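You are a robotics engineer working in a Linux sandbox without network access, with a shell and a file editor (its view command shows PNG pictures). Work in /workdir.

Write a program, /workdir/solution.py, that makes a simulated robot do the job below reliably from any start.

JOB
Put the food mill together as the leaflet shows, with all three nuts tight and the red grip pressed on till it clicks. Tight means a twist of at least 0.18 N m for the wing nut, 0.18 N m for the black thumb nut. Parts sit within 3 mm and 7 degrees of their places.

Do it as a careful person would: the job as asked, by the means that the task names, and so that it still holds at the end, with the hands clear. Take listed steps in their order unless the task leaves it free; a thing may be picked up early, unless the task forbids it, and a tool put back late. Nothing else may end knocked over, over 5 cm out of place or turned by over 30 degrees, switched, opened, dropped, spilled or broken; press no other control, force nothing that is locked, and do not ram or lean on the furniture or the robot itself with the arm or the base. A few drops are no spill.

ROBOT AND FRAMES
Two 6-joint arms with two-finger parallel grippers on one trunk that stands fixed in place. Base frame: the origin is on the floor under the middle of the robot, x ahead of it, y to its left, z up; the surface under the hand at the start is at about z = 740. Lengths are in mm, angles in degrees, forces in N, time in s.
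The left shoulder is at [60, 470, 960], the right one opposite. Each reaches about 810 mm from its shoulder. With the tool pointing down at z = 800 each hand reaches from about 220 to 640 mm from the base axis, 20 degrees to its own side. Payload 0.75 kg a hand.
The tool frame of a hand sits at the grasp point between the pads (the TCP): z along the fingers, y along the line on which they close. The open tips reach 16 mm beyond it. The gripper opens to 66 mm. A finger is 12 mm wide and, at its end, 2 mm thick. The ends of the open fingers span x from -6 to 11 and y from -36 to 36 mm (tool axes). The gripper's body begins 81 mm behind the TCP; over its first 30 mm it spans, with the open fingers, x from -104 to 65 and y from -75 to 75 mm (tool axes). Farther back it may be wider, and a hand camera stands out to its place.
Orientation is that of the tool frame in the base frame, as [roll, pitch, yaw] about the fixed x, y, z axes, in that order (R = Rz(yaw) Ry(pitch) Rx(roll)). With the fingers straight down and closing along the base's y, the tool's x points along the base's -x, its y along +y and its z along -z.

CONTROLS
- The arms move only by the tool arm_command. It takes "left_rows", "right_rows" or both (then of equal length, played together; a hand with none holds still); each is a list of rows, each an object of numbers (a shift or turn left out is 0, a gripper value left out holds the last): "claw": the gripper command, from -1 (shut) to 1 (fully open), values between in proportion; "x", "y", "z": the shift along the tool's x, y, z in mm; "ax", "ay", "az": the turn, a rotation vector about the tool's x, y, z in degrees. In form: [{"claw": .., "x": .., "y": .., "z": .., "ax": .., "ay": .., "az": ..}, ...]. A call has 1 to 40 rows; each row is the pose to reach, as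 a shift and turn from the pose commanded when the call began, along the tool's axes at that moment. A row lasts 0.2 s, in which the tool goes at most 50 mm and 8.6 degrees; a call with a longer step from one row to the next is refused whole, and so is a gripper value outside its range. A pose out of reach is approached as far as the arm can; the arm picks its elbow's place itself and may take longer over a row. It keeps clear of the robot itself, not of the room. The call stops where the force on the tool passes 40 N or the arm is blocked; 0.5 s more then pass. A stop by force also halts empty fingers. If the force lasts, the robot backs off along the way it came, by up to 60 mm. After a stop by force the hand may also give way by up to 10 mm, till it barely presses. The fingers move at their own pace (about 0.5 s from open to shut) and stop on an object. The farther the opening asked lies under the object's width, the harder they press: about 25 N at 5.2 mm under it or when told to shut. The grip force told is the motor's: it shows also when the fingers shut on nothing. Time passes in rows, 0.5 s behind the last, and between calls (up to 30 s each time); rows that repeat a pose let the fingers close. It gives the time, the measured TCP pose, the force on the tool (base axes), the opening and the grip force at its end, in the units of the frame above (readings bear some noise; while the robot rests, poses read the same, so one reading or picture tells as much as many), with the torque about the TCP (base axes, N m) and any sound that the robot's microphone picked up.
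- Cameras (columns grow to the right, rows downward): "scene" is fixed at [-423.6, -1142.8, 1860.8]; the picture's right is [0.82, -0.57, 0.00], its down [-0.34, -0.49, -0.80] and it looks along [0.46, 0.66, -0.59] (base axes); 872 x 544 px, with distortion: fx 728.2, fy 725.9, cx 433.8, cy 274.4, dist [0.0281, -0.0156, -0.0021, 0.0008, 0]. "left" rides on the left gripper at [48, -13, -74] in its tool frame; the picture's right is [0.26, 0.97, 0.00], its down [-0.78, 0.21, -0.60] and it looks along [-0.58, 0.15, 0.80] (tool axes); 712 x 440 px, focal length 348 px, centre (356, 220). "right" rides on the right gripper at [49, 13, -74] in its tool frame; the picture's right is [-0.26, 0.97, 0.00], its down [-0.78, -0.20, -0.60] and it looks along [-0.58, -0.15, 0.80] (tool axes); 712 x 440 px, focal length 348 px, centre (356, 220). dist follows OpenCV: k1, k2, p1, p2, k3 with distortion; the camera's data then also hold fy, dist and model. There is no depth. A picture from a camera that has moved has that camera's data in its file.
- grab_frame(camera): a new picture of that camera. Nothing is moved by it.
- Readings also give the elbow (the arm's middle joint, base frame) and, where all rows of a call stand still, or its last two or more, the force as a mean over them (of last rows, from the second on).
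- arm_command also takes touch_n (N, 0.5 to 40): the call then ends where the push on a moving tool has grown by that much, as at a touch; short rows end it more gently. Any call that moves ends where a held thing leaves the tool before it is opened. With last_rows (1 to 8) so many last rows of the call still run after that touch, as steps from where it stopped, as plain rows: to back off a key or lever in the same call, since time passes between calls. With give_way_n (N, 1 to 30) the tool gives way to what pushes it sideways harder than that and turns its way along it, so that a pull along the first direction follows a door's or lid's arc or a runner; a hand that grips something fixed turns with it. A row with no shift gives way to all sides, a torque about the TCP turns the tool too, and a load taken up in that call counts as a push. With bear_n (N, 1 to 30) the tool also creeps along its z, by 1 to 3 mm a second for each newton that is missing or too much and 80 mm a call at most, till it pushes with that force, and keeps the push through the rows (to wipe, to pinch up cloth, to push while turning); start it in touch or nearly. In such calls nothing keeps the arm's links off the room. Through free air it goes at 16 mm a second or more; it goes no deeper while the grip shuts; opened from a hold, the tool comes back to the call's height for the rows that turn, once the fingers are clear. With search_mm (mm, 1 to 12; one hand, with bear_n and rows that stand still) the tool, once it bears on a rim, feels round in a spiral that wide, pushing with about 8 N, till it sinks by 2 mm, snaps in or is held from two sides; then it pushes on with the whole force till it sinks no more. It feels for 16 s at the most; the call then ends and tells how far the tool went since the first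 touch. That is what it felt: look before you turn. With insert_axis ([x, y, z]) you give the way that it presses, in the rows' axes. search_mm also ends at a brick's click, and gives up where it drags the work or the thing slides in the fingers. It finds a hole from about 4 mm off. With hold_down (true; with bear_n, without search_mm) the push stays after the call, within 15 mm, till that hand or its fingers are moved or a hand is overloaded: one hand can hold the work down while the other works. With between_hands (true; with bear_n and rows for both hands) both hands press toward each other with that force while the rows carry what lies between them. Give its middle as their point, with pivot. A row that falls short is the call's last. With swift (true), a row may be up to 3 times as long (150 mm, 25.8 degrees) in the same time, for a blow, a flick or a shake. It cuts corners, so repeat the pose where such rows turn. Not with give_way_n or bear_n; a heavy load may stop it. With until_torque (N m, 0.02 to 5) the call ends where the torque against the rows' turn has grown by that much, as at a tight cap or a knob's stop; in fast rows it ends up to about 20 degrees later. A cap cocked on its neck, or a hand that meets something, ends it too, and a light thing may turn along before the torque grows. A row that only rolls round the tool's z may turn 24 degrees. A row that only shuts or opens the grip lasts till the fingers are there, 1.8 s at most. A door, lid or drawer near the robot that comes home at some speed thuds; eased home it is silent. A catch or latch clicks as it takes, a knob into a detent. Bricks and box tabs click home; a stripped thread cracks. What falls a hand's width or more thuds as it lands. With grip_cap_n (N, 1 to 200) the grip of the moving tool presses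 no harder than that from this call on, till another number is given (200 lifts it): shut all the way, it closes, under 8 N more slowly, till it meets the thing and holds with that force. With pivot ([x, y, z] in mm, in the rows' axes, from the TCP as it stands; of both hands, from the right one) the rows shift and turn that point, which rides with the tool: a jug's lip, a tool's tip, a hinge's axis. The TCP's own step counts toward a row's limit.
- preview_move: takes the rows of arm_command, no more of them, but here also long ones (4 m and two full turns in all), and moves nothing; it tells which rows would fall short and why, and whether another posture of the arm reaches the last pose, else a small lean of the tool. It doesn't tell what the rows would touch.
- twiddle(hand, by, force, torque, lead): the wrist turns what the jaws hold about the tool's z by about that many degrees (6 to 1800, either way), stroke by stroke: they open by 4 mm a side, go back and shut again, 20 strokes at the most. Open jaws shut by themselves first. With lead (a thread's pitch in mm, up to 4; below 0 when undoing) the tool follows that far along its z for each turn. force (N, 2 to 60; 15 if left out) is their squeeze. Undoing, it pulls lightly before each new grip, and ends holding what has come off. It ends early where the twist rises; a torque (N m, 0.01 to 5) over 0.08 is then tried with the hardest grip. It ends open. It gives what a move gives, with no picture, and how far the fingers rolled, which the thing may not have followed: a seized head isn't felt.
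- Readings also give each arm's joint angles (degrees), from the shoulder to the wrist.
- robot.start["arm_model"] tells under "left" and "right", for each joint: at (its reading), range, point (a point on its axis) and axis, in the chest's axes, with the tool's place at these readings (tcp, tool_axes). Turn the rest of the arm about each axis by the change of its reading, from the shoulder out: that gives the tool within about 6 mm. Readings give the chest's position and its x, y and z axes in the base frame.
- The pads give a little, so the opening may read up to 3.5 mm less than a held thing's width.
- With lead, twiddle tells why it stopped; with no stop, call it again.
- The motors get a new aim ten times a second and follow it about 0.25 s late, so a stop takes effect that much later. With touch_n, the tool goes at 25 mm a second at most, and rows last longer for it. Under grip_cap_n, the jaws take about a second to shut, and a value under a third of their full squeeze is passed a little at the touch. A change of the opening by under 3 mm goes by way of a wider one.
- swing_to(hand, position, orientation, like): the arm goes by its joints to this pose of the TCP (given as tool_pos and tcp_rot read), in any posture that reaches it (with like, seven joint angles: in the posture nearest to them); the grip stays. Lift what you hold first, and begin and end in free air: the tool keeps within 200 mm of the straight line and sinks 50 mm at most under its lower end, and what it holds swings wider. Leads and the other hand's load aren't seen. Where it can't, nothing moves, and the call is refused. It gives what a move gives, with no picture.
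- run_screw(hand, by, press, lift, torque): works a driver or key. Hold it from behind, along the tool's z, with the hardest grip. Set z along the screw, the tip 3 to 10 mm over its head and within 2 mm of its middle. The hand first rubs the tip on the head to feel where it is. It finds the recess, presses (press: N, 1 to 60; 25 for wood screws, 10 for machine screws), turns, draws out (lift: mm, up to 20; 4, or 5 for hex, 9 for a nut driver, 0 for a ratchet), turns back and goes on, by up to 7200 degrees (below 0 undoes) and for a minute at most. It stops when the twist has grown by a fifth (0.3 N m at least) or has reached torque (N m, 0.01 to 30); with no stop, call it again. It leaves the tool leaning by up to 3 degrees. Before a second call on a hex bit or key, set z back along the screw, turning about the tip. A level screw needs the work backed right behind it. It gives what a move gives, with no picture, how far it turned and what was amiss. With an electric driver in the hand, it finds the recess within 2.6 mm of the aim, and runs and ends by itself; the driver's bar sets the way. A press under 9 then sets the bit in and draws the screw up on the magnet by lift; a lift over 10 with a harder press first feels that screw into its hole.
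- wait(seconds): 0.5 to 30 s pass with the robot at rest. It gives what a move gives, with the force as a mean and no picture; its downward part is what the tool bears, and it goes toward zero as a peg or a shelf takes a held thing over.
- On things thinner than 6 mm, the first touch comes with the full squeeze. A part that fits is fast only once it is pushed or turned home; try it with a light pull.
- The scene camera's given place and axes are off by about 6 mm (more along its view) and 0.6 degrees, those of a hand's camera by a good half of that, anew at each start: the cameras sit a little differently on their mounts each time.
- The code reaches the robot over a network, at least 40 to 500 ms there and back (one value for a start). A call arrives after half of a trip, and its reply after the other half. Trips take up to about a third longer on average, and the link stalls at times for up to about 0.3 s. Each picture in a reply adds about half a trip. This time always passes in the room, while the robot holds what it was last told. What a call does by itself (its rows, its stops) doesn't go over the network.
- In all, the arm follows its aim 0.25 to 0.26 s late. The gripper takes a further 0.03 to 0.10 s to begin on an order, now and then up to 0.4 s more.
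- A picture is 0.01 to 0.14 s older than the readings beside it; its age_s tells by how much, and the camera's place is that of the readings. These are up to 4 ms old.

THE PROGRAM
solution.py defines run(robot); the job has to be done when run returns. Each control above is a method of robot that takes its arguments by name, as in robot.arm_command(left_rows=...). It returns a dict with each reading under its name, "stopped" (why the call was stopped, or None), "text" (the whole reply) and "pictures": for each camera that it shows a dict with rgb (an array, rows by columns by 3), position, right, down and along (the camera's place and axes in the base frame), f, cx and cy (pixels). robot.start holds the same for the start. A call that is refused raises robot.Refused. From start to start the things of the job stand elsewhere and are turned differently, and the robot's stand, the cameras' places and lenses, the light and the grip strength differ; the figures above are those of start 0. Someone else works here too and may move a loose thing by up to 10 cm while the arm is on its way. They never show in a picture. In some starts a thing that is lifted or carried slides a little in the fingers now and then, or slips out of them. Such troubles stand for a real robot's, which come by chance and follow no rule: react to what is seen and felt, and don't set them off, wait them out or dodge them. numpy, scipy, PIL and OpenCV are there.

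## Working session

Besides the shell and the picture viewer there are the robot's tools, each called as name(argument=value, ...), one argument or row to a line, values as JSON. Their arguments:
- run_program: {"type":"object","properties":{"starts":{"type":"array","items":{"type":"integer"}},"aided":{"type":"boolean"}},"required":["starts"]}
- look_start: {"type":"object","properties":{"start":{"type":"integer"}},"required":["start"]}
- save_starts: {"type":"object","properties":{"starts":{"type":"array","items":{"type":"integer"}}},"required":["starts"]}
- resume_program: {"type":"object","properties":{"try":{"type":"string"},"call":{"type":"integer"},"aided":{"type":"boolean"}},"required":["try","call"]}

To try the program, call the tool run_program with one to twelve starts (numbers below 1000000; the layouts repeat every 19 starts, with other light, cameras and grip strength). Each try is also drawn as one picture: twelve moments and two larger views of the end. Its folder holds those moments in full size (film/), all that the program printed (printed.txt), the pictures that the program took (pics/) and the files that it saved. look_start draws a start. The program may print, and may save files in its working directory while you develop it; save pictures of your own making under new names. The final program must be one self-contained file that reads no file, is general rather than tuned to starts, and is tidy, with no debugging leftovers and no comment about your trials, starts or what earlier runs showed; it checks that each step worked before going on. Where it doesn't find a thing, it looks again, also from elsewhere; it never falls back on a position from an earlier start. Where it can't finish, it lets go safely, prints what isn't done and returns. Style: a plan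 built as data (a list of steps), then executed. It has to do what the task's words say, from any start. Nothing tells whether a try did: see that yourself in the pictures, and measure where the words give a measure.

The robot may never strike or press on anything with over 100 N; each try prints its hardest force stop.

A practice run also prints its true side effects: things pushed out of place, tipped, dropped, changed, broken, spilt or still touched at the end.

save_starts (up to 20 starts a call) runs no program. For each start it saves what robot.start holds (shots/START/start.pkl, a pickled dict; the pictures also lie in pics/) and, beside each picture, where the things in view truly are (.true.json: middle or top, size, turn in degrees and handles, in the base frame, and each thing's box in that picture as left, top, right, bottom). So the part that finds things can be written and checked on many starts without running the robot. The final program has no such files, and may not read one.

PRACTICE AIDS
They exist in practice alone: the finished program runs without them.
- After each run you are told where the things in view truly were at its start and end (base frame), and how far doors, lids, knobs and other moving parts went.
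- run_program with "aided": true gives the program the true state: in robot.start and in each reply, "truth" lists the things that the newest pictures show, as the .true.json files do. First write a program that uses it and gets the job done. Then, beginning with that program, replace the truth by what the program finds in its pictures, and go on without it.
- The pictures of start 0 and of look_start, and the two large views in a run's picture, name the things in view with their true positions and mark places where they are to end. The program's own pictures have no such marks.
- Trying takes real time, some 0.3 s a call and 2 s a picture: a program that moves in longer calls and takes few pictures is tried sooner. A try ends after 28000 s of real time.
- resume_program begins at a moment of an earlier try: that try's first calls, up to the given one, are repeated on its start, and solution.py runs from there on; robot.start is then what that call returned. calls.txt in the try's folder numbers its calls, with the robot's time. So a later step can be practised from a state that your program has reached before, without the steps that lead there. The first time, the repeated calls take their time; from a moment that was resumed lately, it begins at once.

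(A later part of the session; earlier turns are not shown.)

```bash
cd /workdir; cat src/h_plan.py; cat src/f_parts.py
```

```text
# ---------------------------------------------------------------- choosing grasps and places

Grasp = namedtuple("Grasp", "cost hold pitch pose")
Choice = namedtuple("Choice", "cost index opening")
Way = namedtuple("Way", "cost arm hold start grasp opening target release")
APPROACH, LIFT, HOVER, TIPPED = 35.0, 15.0, 7.0, 40.0
SPOTS = np.array([frame((x, y, 0)) for x, y in product(range(275, 640, 25), range(-525, 526, 25))])


@cache
def grasps(kind):
    """The tool poses, in the part's frame, at which the fingers can shut on it."""
    found, part = [], [(SHAPES[kind], np.eye(4))]
    for rank, hold in enumerate(KINDS[kind].holds):
        for pitch, beyond in product(range(-175, 176, 7), (8, 5, 3, 2, 1)):
            pose = shift(z=hold.height) @ turn(Z, hold.yaw) @ pointing(0, pitch) @ shift(x=-2.5, z=beyond - 16)
            if all(clearance(hand(turn(Z, spin) @ pose, hold.width + 4), part, 1) > 0.7 for spin in (0, 180)):
                found.append(Grasp(rank + min(abs(pitch) / 35, 1.5) ** 2 + 1.2 / beyond, hold, pitch, pose))
    return found


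class Planner:
    """Works out how one part can be moved among the other things; with the mill at `mill`, if that is given."""

    def __init__(self, bench, part, mill=None):
        self.bench, self.part = bench, part
        self.grounds, self.others = [TABLE] + bench.boards(), bench.uprights(part)
        if mill is not None:
            self.others = bench.uprights(part, *bench.mill()) + [(bench.hopper.shape, mill), (WHOLE_MILL, mill)]
        self.floors = cv2.erode(heights(bench.boards()), np.ones((3, 3)))
        self.floors[CELLS[..., 0] < STAND_X] = STAND_Z
        self.tops = heights(bench.boards() + self.others)

    def costs(self, arm, tools, lift=LIFT):
        """What it roughly costs to have the tool at each of these poses, back along its axis, and higher by lift."""
        costs, free = np.full(len(tools), np.inf), np.flatnonzero(tools[:, 2, 2] < 0.6)
        for points, under, margin in ((HAND_CORNERS, self.floors, 0.6), (PALM_POINTS, self.tops, 0)):
            points = carried(tools[free], points)
            free = free[(points[..., 2] > at_cells(under, points) + margin).all(1)]
        if len(free):
            tools = tools[free]
            poses = np.vstack([tools, tools @ shift(z=-APPROACH), shift(z=lift) @ tools])
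            costs[free] = arm.strain(poses).reshape(3, -1).max(0) + 1 + tools[:, 2, 2] + self.bench.dislike(tools)
        return costs

    def roomiest(self, tools, costs, width, lift=LIFT):
        """Of these tool poses, the cheapest at which the hand has room to open, shut and back off."""
        best, others = None, self.others + [ROOM]
        for index, (extra, opening) in product(cheapest(costs, 12), ((0, width + 16), (0.8, width + 8))):
            tool, cost = tools[index], costs[index] + extra
            opened = hand(tool, opening)
            if best and best.cost <= cost or clearance(opened + fingers(tool, width + 2), self.grounds, 1) < 0.6:
                continue
            gap = clearance(opened, others, clearance(fingers(tool, width - 3), others, 5) + 1)
            for part in (0.5, 1):
                for pose in (tool @ shift(z=-part * APPROACH), shift(z=part * lift) @ tool):
                    gap = clearance(hand(pose, opening), others, gap) if gap > 1.5 else gap
            if gap > 1.5 and not (best and best.cost < cost + (6 - gap) / 4):
                best = Choice(cost + (6 - gap) / 4, index, opening)
        return best

    def takes(self, pose):
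        """For each arm and grasp that reach the part at that pose: the grasp from every side, and what each side costs."""
        part = self.part
        starts = [pose] + [pose @ shift(z=2 * part.shape.middle[2]) @ DOWN] * (part.kind in ("sleeve", "bar"))
        for arm, start, grasp in product(self.bench.arms, starts, grasps(part.kind)):
            sides = spins(grasp.hold.step) @ grasp.pose
            costs = grasp.cost + self.costs(arm, start @ sides) + self.bench.whim(len(sides))
            if np.isfinite(costs.min()):
                yield arm, start, grasp.hold, sides, costs

    def can_take(self):
        return any(self.roomiest(start @ sides, costs, hold.width) for _, start, hold, sides, costs in self.takes(self.part.pose))

    def carry(self, pose, targets, extras=0.0, lift=LIFT):
        """The best way to take the part from that pose and bring it to one of the targets with one hand, or None."""
        best, rough = None, [(costs.min() + (self.costs(arm, targets @ sides[costs.argmin()], lift) + extras).min(),
                              arm, start, hold, sides, costs) for arm, start, hold, sides, costs in self.takes(pose)]
        for bound, arm, start, hold, sides, costs in sorted(rough, key=lambda entry: entry[0]):
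            if bound > (best.cost - 0.5 if best else 60):
                break
            take = self.roomiest(start @ sides, costs, hold.width)
            if take:
                tools = targets @ sides[take.index]
                put = self.roomiest(tools, self.costs(arm, tools, lift) + extras, hold.width, lift)
                if put and not (best and best.cost < take.cost + put.cost):
                    best = Way(take.cost + put.cost, arm, hold, start, sides[take.index], take.opening,
                               targets[put.index], put.opening)
        return best

    def resting_places(self, rest, keep_off=False):
        """The poses in which the part may be set down in that attitude, and what each costs."""
        shape, on_board = self.part.shape, footprint(self.bench.boards())
        level = np.maximum(distance_from(on_board), distance_from(~on_board))
        room = distance_from(~self.bench.top | keep_off | footprint(self.others))
        poses = (SPOTS[:, None] @ spins(30) @ grounded(shape, rest)).reshape(-1, 4, 4)
        poses[:, 2, 3] += at_cells(self.floors, poses[:, :3, 3])
        points = carried(poses, shape.cloud[::len(shape.cloud) // 60 + 1])
        free = at_cells(room, points).min(1)
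        usable = (at_cells(level, points).min(1) > 10) & (free > 16)
        return poses[usable], (50 - free[usable]).clip(0) / 20

    def onward_costs(self, rest, poses, seats, lift):
        """Roughly what it would cost to bring the part from each of these poses, all in that attitude, to its seat."""
        best, lying = np.full(len(poses), 25.0), grounded(self.part.shape, rest)
        deepest = {(grasp.hold, grasp.pitch, spin): grasp for grasp in grasps(self.part.kind)[::-1]
                   for spin in range(0, 360, max(grasp.hold.step, 90))
                   if apply(lying @ turn(Z, spin) @ grasp.pose, HAND_CORNERS)[:, 2].min() > 0.7}
        for arm, ((_, _, spin), grasp) in product(self.bench.arms, deepest.items()):
            side = turn(Z, spin) @ grasp.pose
            end = self.costs(arm, seats @ side, lift).min()
            if tilt(rest) > TIPPED:
                end = min(end, 9 if abs(grasp.pitch) < KINDS[self.part.kind].tips_up + 50 else 9 + abs(grasp.pitch) / 15)
            if np.isfinite(end):
                best = np.minimum(best, grasp.cost + end + self.costs(arm, poses @ side))
        return best

    def relay(self, seats=None, lift=LIFT, keep_off=False):
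        """The best way to set the part down elsewhere: off the `keep_off` CELLS, or where it is easier to bring to its seat."""
        part, options = self.part, []
        for extra, rest in ways_to_rest(part):
            if any(option.cost < extra + 8 for option in options):
                break
            poses, costs = self.resting_places(rest, keep_off)
            if not len(poses) or self.carry(part.pose, poses[::7]) is None:
                continue
            settles = np.eye(4) if tilt(rest) < TIPPED else rest
            lying = poses @ inverse(grounded(part.shape, rest)) @ grounded(part.shape, settles)
            onward = 0 * costs if seats is None else self.onward_costs(settles, lying, seats, lift)
            costs = extra + costs + onward + np.linalg.norm(poses[:, :2, 3] - part.pose[:2, 3], axis=1) / 400
            for _ in range(5):
                good = cheapest(costs + self.bench.random.uniform(0, 6, len(costs)), 500)
                way = self.carry(part.pose, poses[good], costs[good]) if len(good) else None
                if way is None:
                    break
                apart = np.linalg.norm(poses - way.target, axis=(1, 2))
                following = seats is None or self.carry(lying[apart.argmin()], seats, lift=lift)
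                options.append(way if following else way._replace(cost=way.cost + 8))
                if following:
                    break
                costs[apart < 30] = np.inf
        return min(options, key=lambda option: option.cost, default=None)


def grounded(shape, rest):
    """The shape in that attitude, with its middle over the origin and its lowest point level with it."""
    return shift(*-apply(rest, shape.middle)[:2], -apply(rest, shape.corners)[:, 2].min()) @ rest


def ways_to_rest(part):
    """How a part may be set down, and at what cost: upright, so that it tips upright, or in another way."""
    yield 0, np.eye(4)
    for slant in range(12, KINDS[part.kind].tips_up + 1, 12):
        yield 1 + slant / 12, turn(X, slant)
    for slant, spin in KINDS[part.kind].rests[1:]:
        if slant < tilt(part.pose if part.pose is not None else DOWN) + 15:
            yield 5, turn(X, slant) @ turn(Z, spin)


FEET = np.array([(85 * x, 85 * y, 0) for x in (-1, 1) for y in (-1, 1)])
HANDLE = np.linspace((100, 0, 0), (175, 0, 0), 4)


def slid(pose, steps):
    """The pose after each of these steps on the table (x, y and degrees)."""
    angles = np.radians(steps[..., 2]) + np.arctan2(pose[1, 0], pose[0, 0])
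    poses = np.zeros((*angles.shape, 4, 4)) + stood(pose)
    poses[..., :2, 3] += steps[..., :2]
    poses[..., :2, :2] = np.moveaxis([[np.cos(angles), -np.sin(angles)], [np.sin(angles), np.cos(angles)]], (0, 1), (-2, -1))
    return poses


def upright_strain(arm, points):
    tools = np.zeros((len(points), 4, 4)) + pointing(-40 * arm.side)
    tools[:, :3, 3] = points
    return arm.strain(tools)


def slides(bench, steps):
    """The hopper's paths for these steps; whether its feet keep to bare table; and, by part, whether it is in the way."""
    def nears(points, marked, limit):
        room = at_cells(distance_from(marked), points)
        return (room < np.minimum(room[:, :1] - 2, limit)).any((1, 2))

    paths, moving = slid(bench.hopper.pose, steps[:, None] * np.linspace(0, 1, 13)[:, None]), steps.any(1)
    feet, handles, blocked = carried(paths, FEET), carried(paths, HANDLE), {}
    uneven = ~bench.top | footprint(bench.boards())
    free = ~nears(feet, uneven, 16) & ((at_cells(distance_from(uneven), feet[:, -1]).min(1) >= 16) | ~moving)
    for part in bench.loose():
        if part.pose is not None:
            marked, top = footprint(scenery([part])), apply(part.pose, part.shape.corners)[:, 2].max() - TABLE_Z
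            blocked[part] = (nears(feet, marked, 18) | nears(handles, marked, 24 * (top > 85))
                             | nears(paths[..., None, :3, 3], marked, min(45 + 0.75 * top, 125) * (top > 34)))
    return paths, free, blocked


def reach_cost(arm, points):
    """What it costs to lean the hand as far as it must to reach these points."""
    beyond = np.linalg.norm(points[:, :2] - shoulder(arm.side)[:2], axis=1) - 570
    return (beyond.clip(0, 170) / 115) ** 2


def plan_hopper(bench, reluctance, shunned):
    """Where the hands can work on the hopper: the first stretch of the way there, the place, and the parts in the way.

    reluctance is what it costs to move it at all; it is kept away from the shunned poses.
    """
    ranges = range(-220, 141, 10), range(-160, 161, 10), range(-90, 91, 10)
    steps = np.array(list(product(*ranges)), float)
    goals, moved = slid(bench.hopper.pose, steps), np.hypot(*steps[:, :2].T)
    costs = steps.any(1) * (2 + moved / 140 + abs(steps[:, 2]) / 70 + 0.5 * ((moved > 45) | (abs(steps[:, 2]) > 25)))
    centres, *studs = carried(goals, np.array([(0, 0, 170), (0, STUD_Y, 165), (0, -STUD_Y, 165)])).swapaxes(0, 1)
    for points in (centres, *studs):
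        costs += 1.5 * np.minimum(*(upright_strain(arm, points) for arm in bench.arms))
    for part in bench.loose():
        if part.pose is not None:
            arm = bench.nearest(part.middle)
            costs += 0.5 * sum(reach_cost(arm, points) for points in (studs if part.kind == "wing nut" else [centres]))
            costs += (200 - np.linalg.norm(centres[:, :2] - part.middle[:2], axis=1)).clip(0, 70) / 35
            if part.kind == "bar":
                costs += 0.5 * np.min([arm.strain(goals @ shift(z=160) @ pointing(yaw, pitch) @ shift(z=-14)) + (pitch / 35) ** 2
                                       for yaw in (90, -90) for pitch in range(0, 29, 7)], axis=0).clip(None, 12)
    nearby = gaussian_filter(costs.clip(None, 25).reshape(*map(len, ranges)), (0.5, 0.5, 0.35)).ravel()
    costs = np.where(steps.any(1), np.maximum(costs, nearby) + reluctance, costs)
    for pose in shunned:
        costs[(abs(goals - pose)[:, :2] < (0.35, 0.35, 1, 30)).all((1, 2))] += 20
    order = cheapest(costs, 6000)
    paths, free, blocked = slides(bench, steps[order])
    moving = steps[order].any(1)
    costs = np.where(free, costs[order] + 2 * sum(blocked.values()) + moving * bench.whim(len(order)) / 2, np.inf)
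    for best in cheapest(costs, 40):
        for path in (paths[best], paths[best, :9], paths[best, :6]) if moving[best] else [paths[best, :1]]:
            if len(path) == 1 or plan_drag(bench, path):
                return path, paths[best, -1], [part for part in blocked if blocked[part][best]]
    raise Trouble("there is no place for the hopper within reach")


def plan_parking(bench, part):
    """A path for the hopper that leaves a hand room to take the part."""
    steps = np.array(list(product(range(-150, 151, 30), range(-120, 121, 30), range(-60, 61, 30))), float)
    paths, free, blocked = slides(bench, steps)
    apart = np.linalg.norm(paths[:, -1, :2, 3] - part.middle[:2], axis=1)
    costs = np.hypot(*steps[:, :2].T) / 80 + abs(steps[:, 2]) / 50 + (260 - apart).clip(0) / 25 + bench.whim(len(steps))
    for path in paths[cheapest(np.where(free & ~np.any(list(blocked.values()), axis=0), costs, np.inf), 40)]:
        if plan_drag(bench, path) and Planner(bench, part, path[-1]).can_take():
            return path
    raise Trouble(f"no hand can take the {part.name} as it lies")


def plan_drag(bench, path):
    """The arm, and its grasp on the rim, that slide the hopper along the path; or None."""
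    options, mill = [], bench.mill()
    for arm, angle, flip in product(bench.arms, (30, 45, 60, 120, 135, 150, 180, 210, 225, 240, 300, 315, 330), (90, -90)):
        grasp = turn(Z, angle) @ shift(x=91, z=105) @ turn(Y, 33) @ pointing(flip)
        tools = np.vstack([path[:1] @ grasp @ shift(z=-50), path @ grasp, path[-1:] @ grasp @ shift(z=-50)])
        options.append((arm.strain(tools).max() + bench.whim(1)[0], arm, grasp, tools))
    for cost, arm, grasp, tools in sorted(options, key=lambda option: option[0]):
        if (np.isfinite(cost) and steady([arm.joints_for(tool) for tool in tools])
                and all(clearance(hand(tool, 40), bench.obstacles(*mill), 10) >= 10 for tool in tools)
                and all(clearance(hand(tool, 40), scenery(mill, [bench.hopper]) + [ROOM], 4) >= 4 for tool in tools[:2])):
            return arm, grasp
    return None


def plan_post(bench, arm, turning):
    """A pose of the shut hand in the way of the crank, clear of the other hand as it turns at `turning`; or None."""
    choices = np.array(list(product(range(0, 360, 10), range(-60, 61, 15), (78, 70), (0, 180))))
    tools = np.array([stood(bench.hopper.pose) @ turn(Z, angle) @ shift(x=54, z=136) @ pointing(180 + skew, pitch)
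                      @ turn(Z, flip) @ shift(x=-2.5, z=-16) for angle, skew, pitch, flip in choices])
    costs = (np.maximum(arm.strain(tools), arm.strain(shift(z=60) @ tools)) + (choices[:, 1] / 50) ** 2
             + (78 - choices[:, 2]) / 10 + choices[:, 3] / 180 + bench.whim(len(tools)))
    for tool in tools[cheapest(costs, 400)]:
        if (clearance(hand(tool, 0), [(TURNING_HAND, turning)], 8) >= 8
                and all(clearance(hand(shift(z=z) @ tool, 0), bench.obstacles(), 6) >= 6 for z in (0, 20, 40))):
            return tool
    return None


# ---------------------------------------------------------------- the parts

Hold = namedtuple("Hold", "height width yaw step")
Kind = namedtuple("Kind", "period colour footprint tips_up rests holds")

# period: the turn about its axis after which a part looks the same (0: any).  footprint: in mm2.
# tips_up: from how far over it falls back upright.  rests: the ways it can lie, as (tilt, spin about its axis).
# holds: where on its axis the fingers take it, how wide it is there, and from which sides (yaw, then every step).
KINDS = {
    "disc": Kind(0, "steel", 7800, 12, [(0, 0)], [Hold(11, 13.8, 0, 15)]),
    "paddle": Kind(360, "steel", 6000, 24, [(0, 0)] + [(115, spin) for spin in range(0, 360, 60)],
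                   [Hold(62, 11.6, 0, 15), Hold(73, 11.6, 0, 15)]),
    "bar": Kind(180, "steel", 5400, 24, [(0, 0)], [Hold(3.9, 22.2, 0, 180)]),
    "crank": Kind(360, "steel", 1600, 24, [(0, 0), (90, 0), (90, 180), (172, 90)],
                  [Hold(7, 19.8, 0, 180), Hold(12.5, 19.8, 90, 180)]),
    "grip": Kind(0, "red", 550, 12, [(0, 0), (80, 0), (180, 0)], [Hold(27, 27, 0, 15)]),
    "sleeve": Kind(0, "black", 480, 12, [(0, 0), (90, 0)], [Hold(31, 21.6, 0, 15), Hold(21, 21.6, 0, 15)]),
    "thumb nut": Kind(0, "black", 600, 36, [(0, 0), (92, 0), (180, 0)], [Hold(7.5, 25.5, 0, 15)]),
    "wing nut": Kind(180, "steel", 220, 36, [(0, 0), (121, 0), (90, 25), (90, -25), (45, 90), (180, 0)],
                     [Hold(4.5, 13.8, 0, 180), Hold(10, 31.4, 90, 180), Hold(7, 13.8, 0, 180), Hold(13, 31.4, 90, 180)]),
}
LYING = spread((20, 20, 2), (6, 6, 20))
FOUND = 0.42


def laid(shape, pose, place, boards):
    """The pose with the shape's middle over that place, let down on what lies under it."""
    pose = frame(np.r_[place[:2] - apply(pose, shape.middle)[:2], 0]) @ pose
    points = apply(pose, shape.cloud)
    return shift(z=(ground(points, boards) - points[:, 2]).max()) @ pose


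def rested(views, shape, fit, boards, others):
    """The pose of a fit, put right by the way in which the shape comes to rest, as far as the views agree."""
    middle = apply(fit.pose, shape.middle)
    arms = apply(fit.pose, shape.cloud) - middle
    axes = np.c_[np.linalg.svd(arms[:, :2], full_matrices=False)[2], [0, 0]]
    axes /= [[np.sqrt((np.cross(axis, arms) ** 2).sum(1).mean())] for axis in axes]
    steps = grid(3.61, 0.2)[:, :2]
    poses = np.array([laid(shape, frame(axes=rotation(step @ axes)) @ fit.pose, middle, boards) for step in steps])
    rises = carried(poses, shape.middle[None])[:, 0, 2] - middle[2]
    best = (rises + 0.05 * (steps ** 2).sum(1)).argmin()
    calm = align(views, shape, shift(z=-rises[best]) @ poses[best], spread(3, (0.003, 0.003, 3)), 1.5, others)
    drop = (laid(shape, calm.pose, apply(calm.pose, shape.middle), boards) - calm.pose)[2, 3]
    return shift(z=drop / 2) @ calm.pose if calm.share > 0.8 * fit.share and abs(drop) < 6 else fit.pose


def lies(kind, place, boards):
    """The poses in which a part may lie at that place: at rest, or leaning off the edge of a board."""
    shape, period, rests = SHAPES[kind], KINDS[kind].period, KINDS[kind].rests
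    step = int(np.clip(250 / shape.radius, 3, 15))
    poses = [turn(Z, yaw) @ turn(X, slant) @ turn(Z, spin) for slant, spin in rests
             for yaw in range(0, 360 if slant % 180 else max(period, 1), max(step, 10) if slant else step)]
    for _, board in boards:
        local = apply(inverse(board), [*place[:2], TABLE_Z])[:2]
        beyond = abs(local) - (105, 155)
        for way in np.flatnonzero((abs(beyond) < 0.7 * shape.radius + 5) & (beyond.max() < shape.radius)):
            edge = np.cross(Z, board[:3, way] * np.sign(local[way]))
            poses += [turn(edge, lean) @ turn(Z, yaw) for lean in (11, 22, 34, 46) if lean * shape.radius < 1700
                      for yaw in range(0, max(period, 1), max(step, 10))]
    return [laid(shape, pose, place, boards) for pose in poses]


def has_colour(views, kind, pose):
    red, light = [], []
    for view in views:
        inside = view.silhouette([(SHAPES[kind], pose)]) & ~view.masked
        red.append(view.red[inside])
        light.append(view.rgb[inside].max(1) / np.percentile(view.rgb[::8, ::8].max(2), 75))
    red, light = np.concatenate([[0], *red]).mean(), np.median(np.concatenate([[0.4], *light]))
    return {"red": red > 0.5, "black": light < 0.47, "steel": red < 0.3 and light > 0.32}[KINDS[kind].colour]


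def likeliest(fits):
    """The best fit; where there is little between them, one that stands upright."""
    return max(fits, key=lambda fit: fit.share + 0.05 * (tilt(fit.pose) < 6))


def fit_part(views, kind, cells, boards, others):
    """The best fit of a part whose middle lies over one of these cells; None if it has the wrong colour."""
    shape, place = SHAPES[kind], np.r_[cells.mean(0), TABLE_Z + 10]
    views = showing(views, place, 4, others)
    if len(views) < 2:
        return None
    step = CELL if shape.radius > 30 else CELL / 2
    places = np.unique(np.round((cells[:, None] + grid(CELL, step)[:, :2]).reshape(-1, 2) / step), axis=0) * step
    places = places[np.linalg.norm(places - place[:2], axis=1) < max(30, np.ptp(cells, axis=0).max() / 2 - 0.3 * shape.radius)]
    found = scan(views[:3], shape, lies(kind, place, boards), np.c_[places - place[:2], 0 * places[:, 0]], step, None, others)
    by_tilt = {round(tilt(pose)): pose for pose in found[::-1]}
    found = [pose for pose in found if by_tilt[round(tilt(pose))] is pose]
    found = found[:1] + [laid(shape, pose, apply(pose, shape.middle), boards) for pose in found[:3] + [by_tilt[0]]]
    fit = likeliest([align(views, shape, pose, LYING, step, others) for pose in found])
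    return fit if has_colour(views, kind, fit.pose) else None


def patches(marked, smallest):
    count, labels = cv2.connectedComponents(np.uint8(marked))
    return [CELLS[labels == label] for label in range(1, count) if (labels == label).sum() * CELL ** 2 >= smallest]


def find_part(views, kind, marked, boards, others):
    """The best fit of a part among the marked CELLS, or None."""
    area, best = KINDS[kind].footprint, None
    for cells in sorted(patches(marked, 0.3 * area), key=lambda cells: abs(np.log(len(cells) * CELL ** 2 / area))):
        fit = fit_part(views, kind, cells, boards, others)
        if fit and fit.share > (best.share if best else FOUND):
            best = fit
        if best and best.share > 0.6:
            break
    return best
```

```bash
cd /workdir; cat src/d_arm.py; cat src/c_vision.py
```

```text
# ---------------------------------------------------------------- one arm

FULL_OPENING = 66.0
ARM_DOUBT = np.r_[np.radians([2, 1.5, 1.5, 4, 4, 2]), np.radians([0, 0.08, 0.15, 0.2, 0.2, 0]) + 1e-6,
                  spread(12, 0.12), spread(4, 0.35)]


class Link:
    """The robot, its newest readings, and whether a snap fit was last heard to close rather than to pop open."""

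    def __init__(self, robot):
        self.robot, self.reading, self.clicked = robot, robot.start, False

    def call(self, control, **arguments):
        try:
            reply = getattr(self.robot, control)(**arguments)
        except self.robot.Refused as refusal:
            raise Trouble(f"{control} was refused: {refusal}") from None
        if "left_tool_pos" in reply:
            self.reading = reply
        for sound in re.findall(r"snap|click|pop", "".join(re.findall(r"^heard.*", reply.get("text", ""), re.MULTILINE))):
            self.clicked = sound != "pop"
        return reply


def slackness(side, joints):
    """How far each joint's aim lies from the joint at rest, and how much farther it must lead to move it."""
    load = weight_torques(*forward(side, joints))
    return (np.radians(load * [0, -0.135, -0.115, -0.4, -0.4, 0]),
            np.radians([0.135, 0.2 + 0.075 * abs(load[1]), 0.33, 0.18, 0.22, 0.125]))


def between(start, end, mm, degrees):
    """Poses from after start up to end, no farther apart than that."""
    step = difference(end, start)
    count = int(max(np.linalg.norm(step[:3]) / mm, np.degrees(np.linalg.norm(step[3:])) / degrees)) + 1
    return [nudged(start, step * k / count) for k in range(1, count + 1)]


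def claw(opening):
    return float(np.clip(2 * opening / FULL_OPENING - 1, -1, 1))


def allowed(joints):
    return ((joints > JOINT_RANGE[0]) & (joints < JOINT_RANGE[1])).all(-1)


class Arm:
    """An arm as it truly stands: its readings, put right by the errors that calibration has found.

    errors: the joints' offsets and their sag, the stand's shift and turn, the camera's shift and turn.
    aim: the joint angles last commanded; only a guess while the arm is `adrift` after a stop.
    load, hold, origin: the part in the fingers, where they hold it, and the pose from which they took it.
    taken, grip: its pose in the tool frame as it was taken, and as it was last seen.
    """

    def __init__(self, link, name):
        self.link, self.name, self.side = link, name, SIDES[name]
        self.errors = np.zeros(len(ARM_DOUBT))
        self.aim, self.adrift = self.joints(), True
        self.load = self.hold = self.origin = self.taken = self.grip = None
        camera = link.reading["pictures"][name]
        axes = Rotation.from_matrix(np.array([camera["right"], camera["down"], camera["along"]]).T).as_matrix()
        self.given_mount = inverse(self.read_pose()) @ frame(camera["position"], axes)

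    def read(self, what):
        return np.array(self.link.reading[f"{self.name}_{what}"], float)

    @property
    def opening(self):
        return float(self.read("opening"))

    def read_pose(self):
        return frame(self.read("tool_pos"), Rotation.from_euler("xyz", self.read("tcp_rot"), degrees=True).as_matrix())

    def joints(self):
        return backward(self.side, self.read_pose())

    def stand(self):
        return frame(shoulder(self.side) + self.errors[12:15], rotation(self.errors[15:18])) @ frame(-shoulder(self.side))

    def bent(self, joints):
        return self.errors[:6] + self.errors[6:12] * weight_torques(*forward(self.side, joints))

    def tool_at(self, joints):
        return self.stand() @ forward(self.side, joints + self.bent(joints))[0]

    def tool(self):
        return self.tool_at(self.joints())

    def tool_slopes(self, joints):
        tool, points, directions = forward(self.side, joints + self.bent(joints))
        slopes = jacobian(tool[:3, 3], points, directions)
        return np.hstack([slopes, slopes * weight_torques(tool, points, directions),
                          lever(tool[:3, 3] - shoulder(self.side)), np.zeros((6, 6))])

    def mount(self):
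        return nudged(self.given_mount, self.errors[18:])

    def bulk(self, tool, opening=None):
        """The hand and its load, with the tool at that pose."""
        load = [(self.load.shape, tool @ self.grip)] if self.load else []
        return hand(tool, self.opening if opening is None else opening) + load

    def joints_for(self, tool):
        """The readings at which the tool truly has this pose."""
        true = backward(self.side, inverse(self.stand()) @ tool)
        return true - self.bent(true - self.errors[:6])

    def strain(self, tools):
        """How awkward each of these poses is for the arm; infinite if it has too little room to move there."""
        true = backward(self.side, inverse(self.stand()) @ tools)
        joints = true - self.errors[:6]
        used = ((joints - EASY_RANGE[:, None]) / (JOINT_RANGE - EASY_RANGE)[:, None]).max(0).clip(0)
        feasible = (used < 0.86).all(-1) & (true[..., 2] > JOINT_RANGE[0, 2])
        return np.where(feasible, 3 * (used ** 2).sum(-1) + 0.05 * joints[..., 5] ** 2, np.inf)

    def drawn_in(self, tool):
        """The pose, moved level towards the shoulder as far as is needed to reach it with ease."""
        for _ in range(40):
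            if self.joints_for(tool)[2] > JOINT_RANGE[0, 2] + 0.06:
                break
            tool = frame(5 * unit((shoulder(self.side) - apply(tool, -HAND * Z)) * (1, 1, 0))) @ tool
        return tool

    def rows(self, aims, opening):
        back, rows = inverse(forward(self.side, self.aim)[0]), []
        for aim in aims:
            step = back @ forward(self.side, aim)[0]
            rows.append(dict(zip(("x", "y", "z", "ax", "ay", "az"), np.r_[step[:3, 3], np.degrees(rotation_vector(step))].tolist())))
            if opening is not None:
                rows[-1]["claw"] = claw(opening)
        return rows

    def command(self, rows, aim, **options):
        """Sends rows that end at these joint angles. False if they ended at the torque asked for."""
        reply = self.link.call("arm_command", **{f"{self.name}_rows": rows}, **options)
        stop = reply["stopped"] or ("out of reach" if "approached as far" in reply["text"] else None)
        moved = not np.allclose(aim, self.aim)
        self.aim, self.adrift = (self.joints(), True) if stop else (aim, self.adrift)
        stop = stop if moved else reply["stopped"]
        if stop and "left the tool" in stop:
            raise Slipped(f"something slipped out of the {self.name} hand")
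        if stop and "torque grew" not in stop:
            raise Trouble(f"the {self.name} arm stopped: {stop}")
        return not stop

    def play(self, aims, opening=None):
        """Sends the joints' aims, one a row."""
        for first in range(0, len(aims), 20):
            batch = aims[first:first + 20]
            self.command(self.rows(batch, opening), batch[-1])

    def paced(self, aims, pace):
        """The way through these aims, cut into rows of at most `pace` mm."""
        aims, lengths = np.array([self.aim] + aims), [0.0]
        for start, end in zip(aims, aims[1:]):
            tool, points, directions = forward(self.side, (start + end) / 2)
            speed = jacobian(tool[:3, 3], points, directions) @ (end - start)
            lengths.append(max(np.linalg.norm(speed[:3]) / pace, np.degrees(np.linalg.norm(speed[3:])) / min(6.5, pace), 1e-3))
        ends = np.cumsum(lengths)
        marks = np.linspace(0, ends[-1], int(ends[-1]) + 2)[1:]
        return list(np.transpose([np.interp(marks, ends, angles) for angles in aims.T]))

    def follow(self, path, pace, opening=None):
        """Takes the joints along a path of readings, leading each by the lag that its friction causes."""
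        if not allowed(np.array(path[-1])):
            raise Trouble(f"a pose is out of the {self.name} arm's reach")
        start, aims, gone = self.joints(), [], np.zeros(6)
        sag, friction = slackness(self.side, start)
        way = np.clip((self.aim - start - sag) / friction, -1, 1)
        for before, joints in zip([start] + path, path):
            step = joints - before
            gone = np.where(gone * step >= 0, gone + step, step)
            way = np.where(abs(gone) > 0.0008, np.sign(gone), way)
            sag, friction = slackness(self.side, joints)
            aims += [before + sag + way * friction] * (not aims) + [joints + sag + way * friction]
        self.play(self.paced(aims, pace), opening)

    def line(self, start, end):
        return [self.joints_for(pose) for pose in between(start, end, 12, 4)]

    def glide(self, tool, pace=10.0, opening=None):
        self.follow(self.line(self.tool(), tool), pace, opening)

    def settle(self, point, target, within=0.8, height=1.5, tries=6):
        """Brings a point of the tool to target. The wrist, which moves only in jerks, is left as it stands."""
        for _ in range(tries):
            joints, place = self.joints(), apply(self.tool(), point)
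            miss, (sag, friction) = target - place, slackness(self.side, joints)
            if np.hypot(*miss[:2]) < within and abs(miss[2]) < height:
                return
            slopes = jacobian(place, *forward(self.side, joints)[1:])[:3]
            used = [0, 1, 2] if abs(miss[2]) > 0.8 * height else [0, 2]
            step = np.zeros(6)
            step[used] = np.linalg.solve(slopes[:len(used), used], miss[:len(used)]).clip(-0.02, 0.02)
            way = np.sign(step) * (abs(step) * np.linalg.norm(slopes, axis=0) > 0.5 * within)
            lead = np.clip(way * (self.aim - joints - sag), 0.5 * friction, friction + 0.004)
            self.play([np.where(way, joints + sag + way * (lead + 0.7 * abs(step)), self.aim)])

    def roll(self, degrees, feed=0.0, opening=None, rests=0, **options):
        """Turns the tool about its own axis (clockwise if positive) while it advances by feed, then rests some rows.

        With an opening, the fingers open that far for the turn and shut again after it.
        """
        shares = np.linspace(0, 1, int(abs(degrees) / (22 if opening else 15)) + 2)
        first, *rows = [{"az": float(degrees * part), "z": float(feed * part)} for part in shares]
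        if opening:
            rows = [{**first, "claw": claw(opening)}] * 2 + rows + rows[-1:] + [{**rows[-1], "claw": -1}] * 3
        aim = backward(self.side, forward(self.side, self.aim)[0] @ shift(z=feed) @ turn(Z, degrees))
        return self.command(rows + rows[-1:] * rests, aim, **options)

    def relax(self):
        """Takes all push off the joints."""
        self.play(self.paced([self.joints() + slackness(self.side, self.joints())[0]], 10))

    def anchor(self):
        """Makes the commanded pose a known one. The hand has to be in free air."""
        aim = self.joints()
        self.link.call("swing_to", hand=self.name, position=self.read("tool_pos").tolist(),
                       orientation=self.read("tcp_rot").tolist(), like=self.read("joint angles").tolist())
        self.aim, self.adrift = aim, False

    def set_fingers(self, opening):
        self.play([self.aim] * 4, opening)

    def look(self):
        return View(self.link.call("grab_frame", camera=self.name)["pictures"][self.name], self)


# ---------------------------------------------------------------- pictures

Outline = namedtuple("Outline", "points pixels normals lengths")
Fit = namedtuple("Fit", "pose share length")
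SLOPE_UNIT = 4096


def sampled(image, pixels):
    pixels = pixels.astype(np.float32)
    return cv2.remap(image, pixels[..., 0], pixels[..., 1], cv2.INTER_LINEAR, borderMode=cv2.BORDER_REPLICATE)


def grown(mask, pixels):
    kernel = cv2.getStructuringElement(cv2.MORPH_ELLIPSE, (2 * abs(pixels) + 1,) * 2)
    return (cv2.dilate if pixels > 0 else cv2.erode)(mask.astype(np.uint8), kernel) > 0


class View:
    """A picture of a hand camera, with the arm's readings at that moment."""

    def __init__(self, picture, arm):
        self.rgb, self.arm, self.joints, self.opening = picture["rgb"], arm, arm.joints(), arm.opening
        self.focal, self.centre = picture["f"], np.array([picture["cx"], picture["cy"]]) - 0.5
        if "dist" in picture:
            old, new = (np.array([[self.focal, 0, self.centre[0]], [0, fy, self.centre[1]], Z])
                        for fy in (picture.get("fy", self.focal), self.focal))
            self.rgb = cv2.undistort(self.rgb, old, np.array(picture["dist"], float), None, new)
        colours = self.colours(0.6)
        self.slopes = [np.int16(cv2.Sobel(colours, -1, *order, scale=SLOPE_UNIT / 8)) for order in ((1, 0), (0, 1))]
        self.slack = np.zeros(6)
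        self.edge_maps = {}
        self.place()

    def colours(self, blur=1.0):
        """Brightness, warmth (red over blue) and the lack of green, all as logarithms."""
        light = cv2.log(cv2.GaussianBlur(self.rgb.astype(np.float32), (0, 0), blur) + 25)
        return cv2.transform(light, np.array([[1 / 3, 1 / 3, 1 / 3], [1, 0, -1], [0.5, -1, 0.5]]))

    @cached_property
    def red(self):
        _, warmth, magenta = cv2.split(self.colours())
        return warmth / 2 + magenta > 0.6

    @cached_property
    def grounds(self):
        """Where the picture shows bare wood, and where a blue board (the floor is blue too, but dark)."""
        brightness, warmth, _ = cv2.split(self.colours())
        wood = (warmth > 0.33) & ~self.red
        level = np.median(brightness[wood]) if wood.any() else 5.3
        return grown(wood, -1), grown((warmth < -0.22) & (brightness - warmth / 2 > level - 0.3), -2)

    @cached_property
    def borders(self):
        wood, board = self.grounds
        return cv2.GaussianBlur(np.uint8(255) * (grown(wood, 4) & grown(board, 5)), (0, 0), 2)

    def place(self):
        """Takes over the arm's newest calibration."""
        self.tool = nudged(self.arm.tool_at(self.joints), self.slack)
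        self.camera = self.tool @ self.arm.mount()
        self.eye = self.camera[:3, 3]
        self.masked = grown(self.silhouette(fingers(self.tool, self.opening)), 3)

    def move(self, change):
        self.slack = difference(change @ self.tool, self.arm.tool_at(self.joints))
        self.place()

    def project(self, points):
        local = (points - self.eye) @ self.camera[:3, :3]
        return local[..., :2] / np.maximum(local[..., 2:], 2) * self.focal + self.centre

    def scale(self, point):
        """Pixels to a millimetre at that point."""
        return self.focal / max((point - self.eye) @ self.camera[:3, 2], 50)

    def silhouette(self, things):
        mask = np.zeros(self.rgb.shape[:2], np.uint8)
        for shape, pose in things:
            for solid in shape.solids:
                pixels = self.project(apply(pose, solid.corners)).clip(-8000, 8000)
                cv2.fillConvexPoly(mask, cv2.convexHull(np.rint(pixels * 4).astype(np.int32)), 1, shift=2)
        return mask > 0

    def cover(self, things):
        """Keeps what these things cover out of all further fits."""
        self.masked = self.masked | grown(self.silhouette(things), 2)

    def shows(self, points, past_fingers=True):
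        pixels = np.rint(self.project(points)).astype(int)
        shown = ((pixels > 2) & (pixels < np.array(self.rgb.shape[1::-1]) - 3)).all(-1)
        shown &= (points - self.eye) @ self.camera[:3, 2] > 15
        if past_fingers:
            shown[shown] = ~self.masked[pixels[shown][:, 1], pixels[shown][:, 0]]
        return shown

    def outline(self, shape, pose, others=(), past_fingers=True):
        """The edges of a shape that this picture should show."""
        index = shape.visible(apply(inverse(pose), self.eye))
        index = index[self.shows(apply(pose, shape.points[index]), past_fingers)]
        points = apply(pose, shape.points[index])
        free = ~hidden(points, self.eye, others)
        index, points = index[free], points[free]
        pixels = self.project(points)
        along = self.project(points + shape.steps[index] @ pose[:3, :3].T) - pixels
        return Outline(points, pixels, unit(along)[:, ::-1] * (1, -1), np.linalg.norm(along, axis=1))

    def seek_border(self, outline, reach):
        """For each outline point: how far along its normal a board borders on wood, and how clearly."""
        steps = np.arange(-2.5 * reach, 2.5 * reach, 1.5)
        clear = sampled(self.borders, outline.pixels[:, None] + steps[:, None] * outline.normals[:, None]) / 255
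        best = (clear * np.exp(-steps ** 2 / (2 * reach ** 2))).argmax(1)
        return steps[best], clear[np.arange(len(best)), best]

    def seek_edge(self, outline, reach):
        """For each outline point: how far along its normal the best edge lies, and how clear that is."""
        steps = np.linspace(-1, 1, 2 * int(np.ceil(5 * min(reach, 8) + 2)) + 1) * (2.5 * reach + 1)
        normals = np.float32(outline.normals[:, None] / SLOPE_UNIT)
        pixels = outline.pixels[:, None] + steps[:, None] * outline.normals[:, None]
        dx, dy = (sampled(slope, pixels) for slope in self.slopes)
        across = np.linalg.norm(dx * normals[..., :1] + dy * normals[..., 1:], axis=-1)
        lengthwise = np.linalg.norm(dx * normals[..., 1:] - dy * normals[..., :1], axis=-1)
        strength = np.maximum(across - lengthwise, 0)[:, 1:-1] ** 2
        across = cv2.GaussianBlur(across, (5, 1), 0.9)
        before, here, after = across[:, :-2], across[:, 1:-1], across[:, 2:]
        clear = ((here >= before) & (here > after)) * strength / (strength + (0.025 + 0.004 * reach) ** 2)
        best = (clear * np.exp(-steps[1:-1] ** 2 / (2 * reach ** 2))).argmax(1)
        at = np.arange(len(best)), best
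        fine = (before[at] - after[at]) / np.minimum(before[at] - 2 * here[at] + after[at], -1e-9) / 2
        return steps[best + 1] + fine.clip(-1, 1) * (steps[1] - steps[0]), clear[at]

    def measure(self, outline, origin, reach, by_colour=False):
        """Normal equations for a small move of the outline about origin, with its length and matched length."""
        if len(outline.points) < 3:
            return np.zeros((6, 6)), np.zeros(6), np.zeros(2)
        miss, clear = (self.seek_border if by_colour else self.seek_edge)(outline, reach)
        weight = clear * np.minimum(outline.lengths, 6) / (3 * reach ** 2) / (1 + (miss / (0.6 * reach)) ** 2) ** 2
        local = (outline.points - self.eye) @ self.camera[:3, :3]
        slope = np.c_[outline.normals, -(outline.normals * local[:, :2]).sum(1) / local[:, 2]]
        slope = slope * self.focal / local[:, 2:] @ self.camera[:3, :3].T
        slope = np.hstack([slope, np.cross(outline.points - origin, slope)])
        matched = outline.lengths @ (clear * np.exp(-(miss / np.maximum(1.2, 0.4 * self.focal / local[:, 2])) ** 4))
        return slope.T @ (slope * weight[:, None]), slope.T @ (weight * miss), np.array([outline.lengths.sum(), matched])

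    def edge_map(self, blur):
        """Edge strength by direction, spread by some pixels: for trying many poses quickly."""
        if blur not in self.edge_maps:
            dx, dy = (np.float32(slope) / SLOPE_UNIT for slope in self.slopes)
            xx, xy, yy = (cv2.transform(product, np.ones((1, 3))) for product in (dx * dx, dx * dy, dy * dy))
            maps = []
            for angle in np.arange(8) * np.pi / 4:
                leaning = float(np.cos(angle)) * (xx - yy) + float(2 * np.sin(angle)) * xy
                across, lengthwise = (cv2.sqrt(abs(xx + yy + way * leaning) / 2) for way in (1, -1))
                strength = np.maximum(across - 1.3 * lengthwise, 0) ** 2
                strength = cv2.dilate(np.uint8(255 * strength / (strength + 0.04 ** 2)) * ~self.masked, np.ones((blur, blur)))
                maps.append(cv2.GaussianBlur(strength, (0, 0), blur / 2.5))
            self.edge_maps = {blur: np.array(maps)}
        return self.edge_maps[blur]

    def support(self, outline, shifts, edges):
        """For each shift of the outline: how long it shows, and how much of that lies on the edges of an edge map."""
        every = slice(None, None, len(outline.points) // 70 + 1)
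        bins = np.rint(np.arctan2(outline.normals[every, 1], outline.normals[every, 0]) / (np.pi / 8)).astype(int) % 8
        x, y, depth = (np.float32(self.camera[:3, :3].T @ (outline.points[every] - self.eye).T)[:, None]
                       + np.float32(self.camera[:3, :3].T @ shifts.T)[..., None])
        height, width = self.masked.shape
        scale = np.float32(self.focal) / np.maximum(depth, 2)
        column, row = ((value * scale + np.float32(middle + 0.5)).clip(0, size - 1).astype(np.int32)
                       for value, middle, size in zip((x, y), self.centre, (width, height)))
        found = edges.take(np.int32(bins) * height * width + row * width + column)
        lengths = np.float32(outline.lengths[every] * every.step)
        return np.c_[np.float32(found > 0) @ lengths, np.float32(found) @ lengths / 255]


def hidden(points, eye, others):
    covered = np.zeros(len(points), bool)
    for shape, pose in others:
        back = inverse(pose)
        covered |= shape.hides(apply(back, points), apply(back, eye), 0.5)
    return covered


def in_the_way(view, point, radius, others):
    """Those of the others that may hide a ball of that radius."""
    ray = view.eye - point

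    def distance(middle):
        return np.linalg.norm(point + np.clip((middle - point) @ ray / (ray @ ray), 0, 1) * ray - middle)

    return [(shape, pose) for shape, pose in others if distance(apply(pose, shape.middle)) < radius + shape.radius]


def share(tally):
    """The part of an outline that was found; little is made of a short one."""
    return tally[..., 1] / (tally[..., 0] + 30)


def align(views, shape, pose, doubt, within, others=(), axes=np.eye(3), riders=()):
    """Fits a shape, and the riders that move with it, to the pictures, from a pose that is off by about `within` mm.

    doubt, given along `axes`, tells how freely it may shift and turn about its middle.
    """
    start = centre = pose @ frame(shape.middle)
    members = [(member, inverse(start) @ place) for member, place in [(shape, pose), *riders]]
    covers = [in_the_way(view, start[:3, 3], shape.radius + 3 * within, others) for view in views]
    prior = np.kron(np.eye(2), axes) @ np.diag(doubt ** -2.0) @ np.kron(np.eye(2), axes.T)
    for mm in [*np.geomspace(within, 0.35, 3 + int(2 * np.log(within / 0.35))), 0.35]:
        normal, pull, tally = prior, -prior @ difference(centre, start), np.zeros(2)
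        placed = [(member, centre @ local) for member, local in members]
        for (view, cover), k in product(zip(views, covers), range(len(placed))):
            outline = view.outline(*placed[k], cover + placed[:k] + placed[k + 1:])
            scale = view.scale(outline.points.mean(0)) if len(outline.points) else 1
            matrix, vector, counts = view.measure(outline, centre[:3, 3], max(1.2, mm * scale))
            normal, pull, tally = normal + matrix, pull + vector, tally + counts
        centre = nudged(centre, np.linalg.solve(normal, pull))
    return Fit(centre @ members[0][1], share(tally), tally[0])


def grid(half, step, heights=(0,)):
    line = np.arange(-(half // step), half // step + 1) * step
    return np.array([(x, y, z) for x in line for y in line for z in heights], float)


def scan(views, shape, poses, shifts, step, keep, others=()):
    """The most promising of these poses, each at its best shift. The shifts lie `step` mm apart."""
    scores = np.zeros((len(poses), len(shifts), 2))
    middle = apply(poses[0], shape.middle) + shifts.mean(0)
    for view in views:
        blur = int(np.clip(step * view.scale(middle), 3, 13)) | 1
        cover = [(other, pose) for other, pose in others if hidden(middle + grid(30, 10), view.eye, [(other, pose)]).any()]
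        shown = np.pad(~(view.masked | view.silhouette(cover))[1:-1, 1:-1], 1)
        edges = np.maximum(view.edge_map(blur), 1) * shown
        for score, pose in zip(scores, poses):
            score += view.support(view.outline(shape, pose, past_fingers=False), shifts, edges)
    scores = scores[..., 1] / (scores[..., 0] + 30 + 0.2 * scores[..., 0].max())
    return [frame(shifts[scores[k].argmax()]) @ poses[k] for k in np.argsort(-scores.max(1))[:keep]]


def best_fit(fits, lead=0.0):
    """The best of the fits; the first has a lead over the others."""
    return max(fits, key=lambda fit: fit.share + lead * (fit is fits[0]))
```

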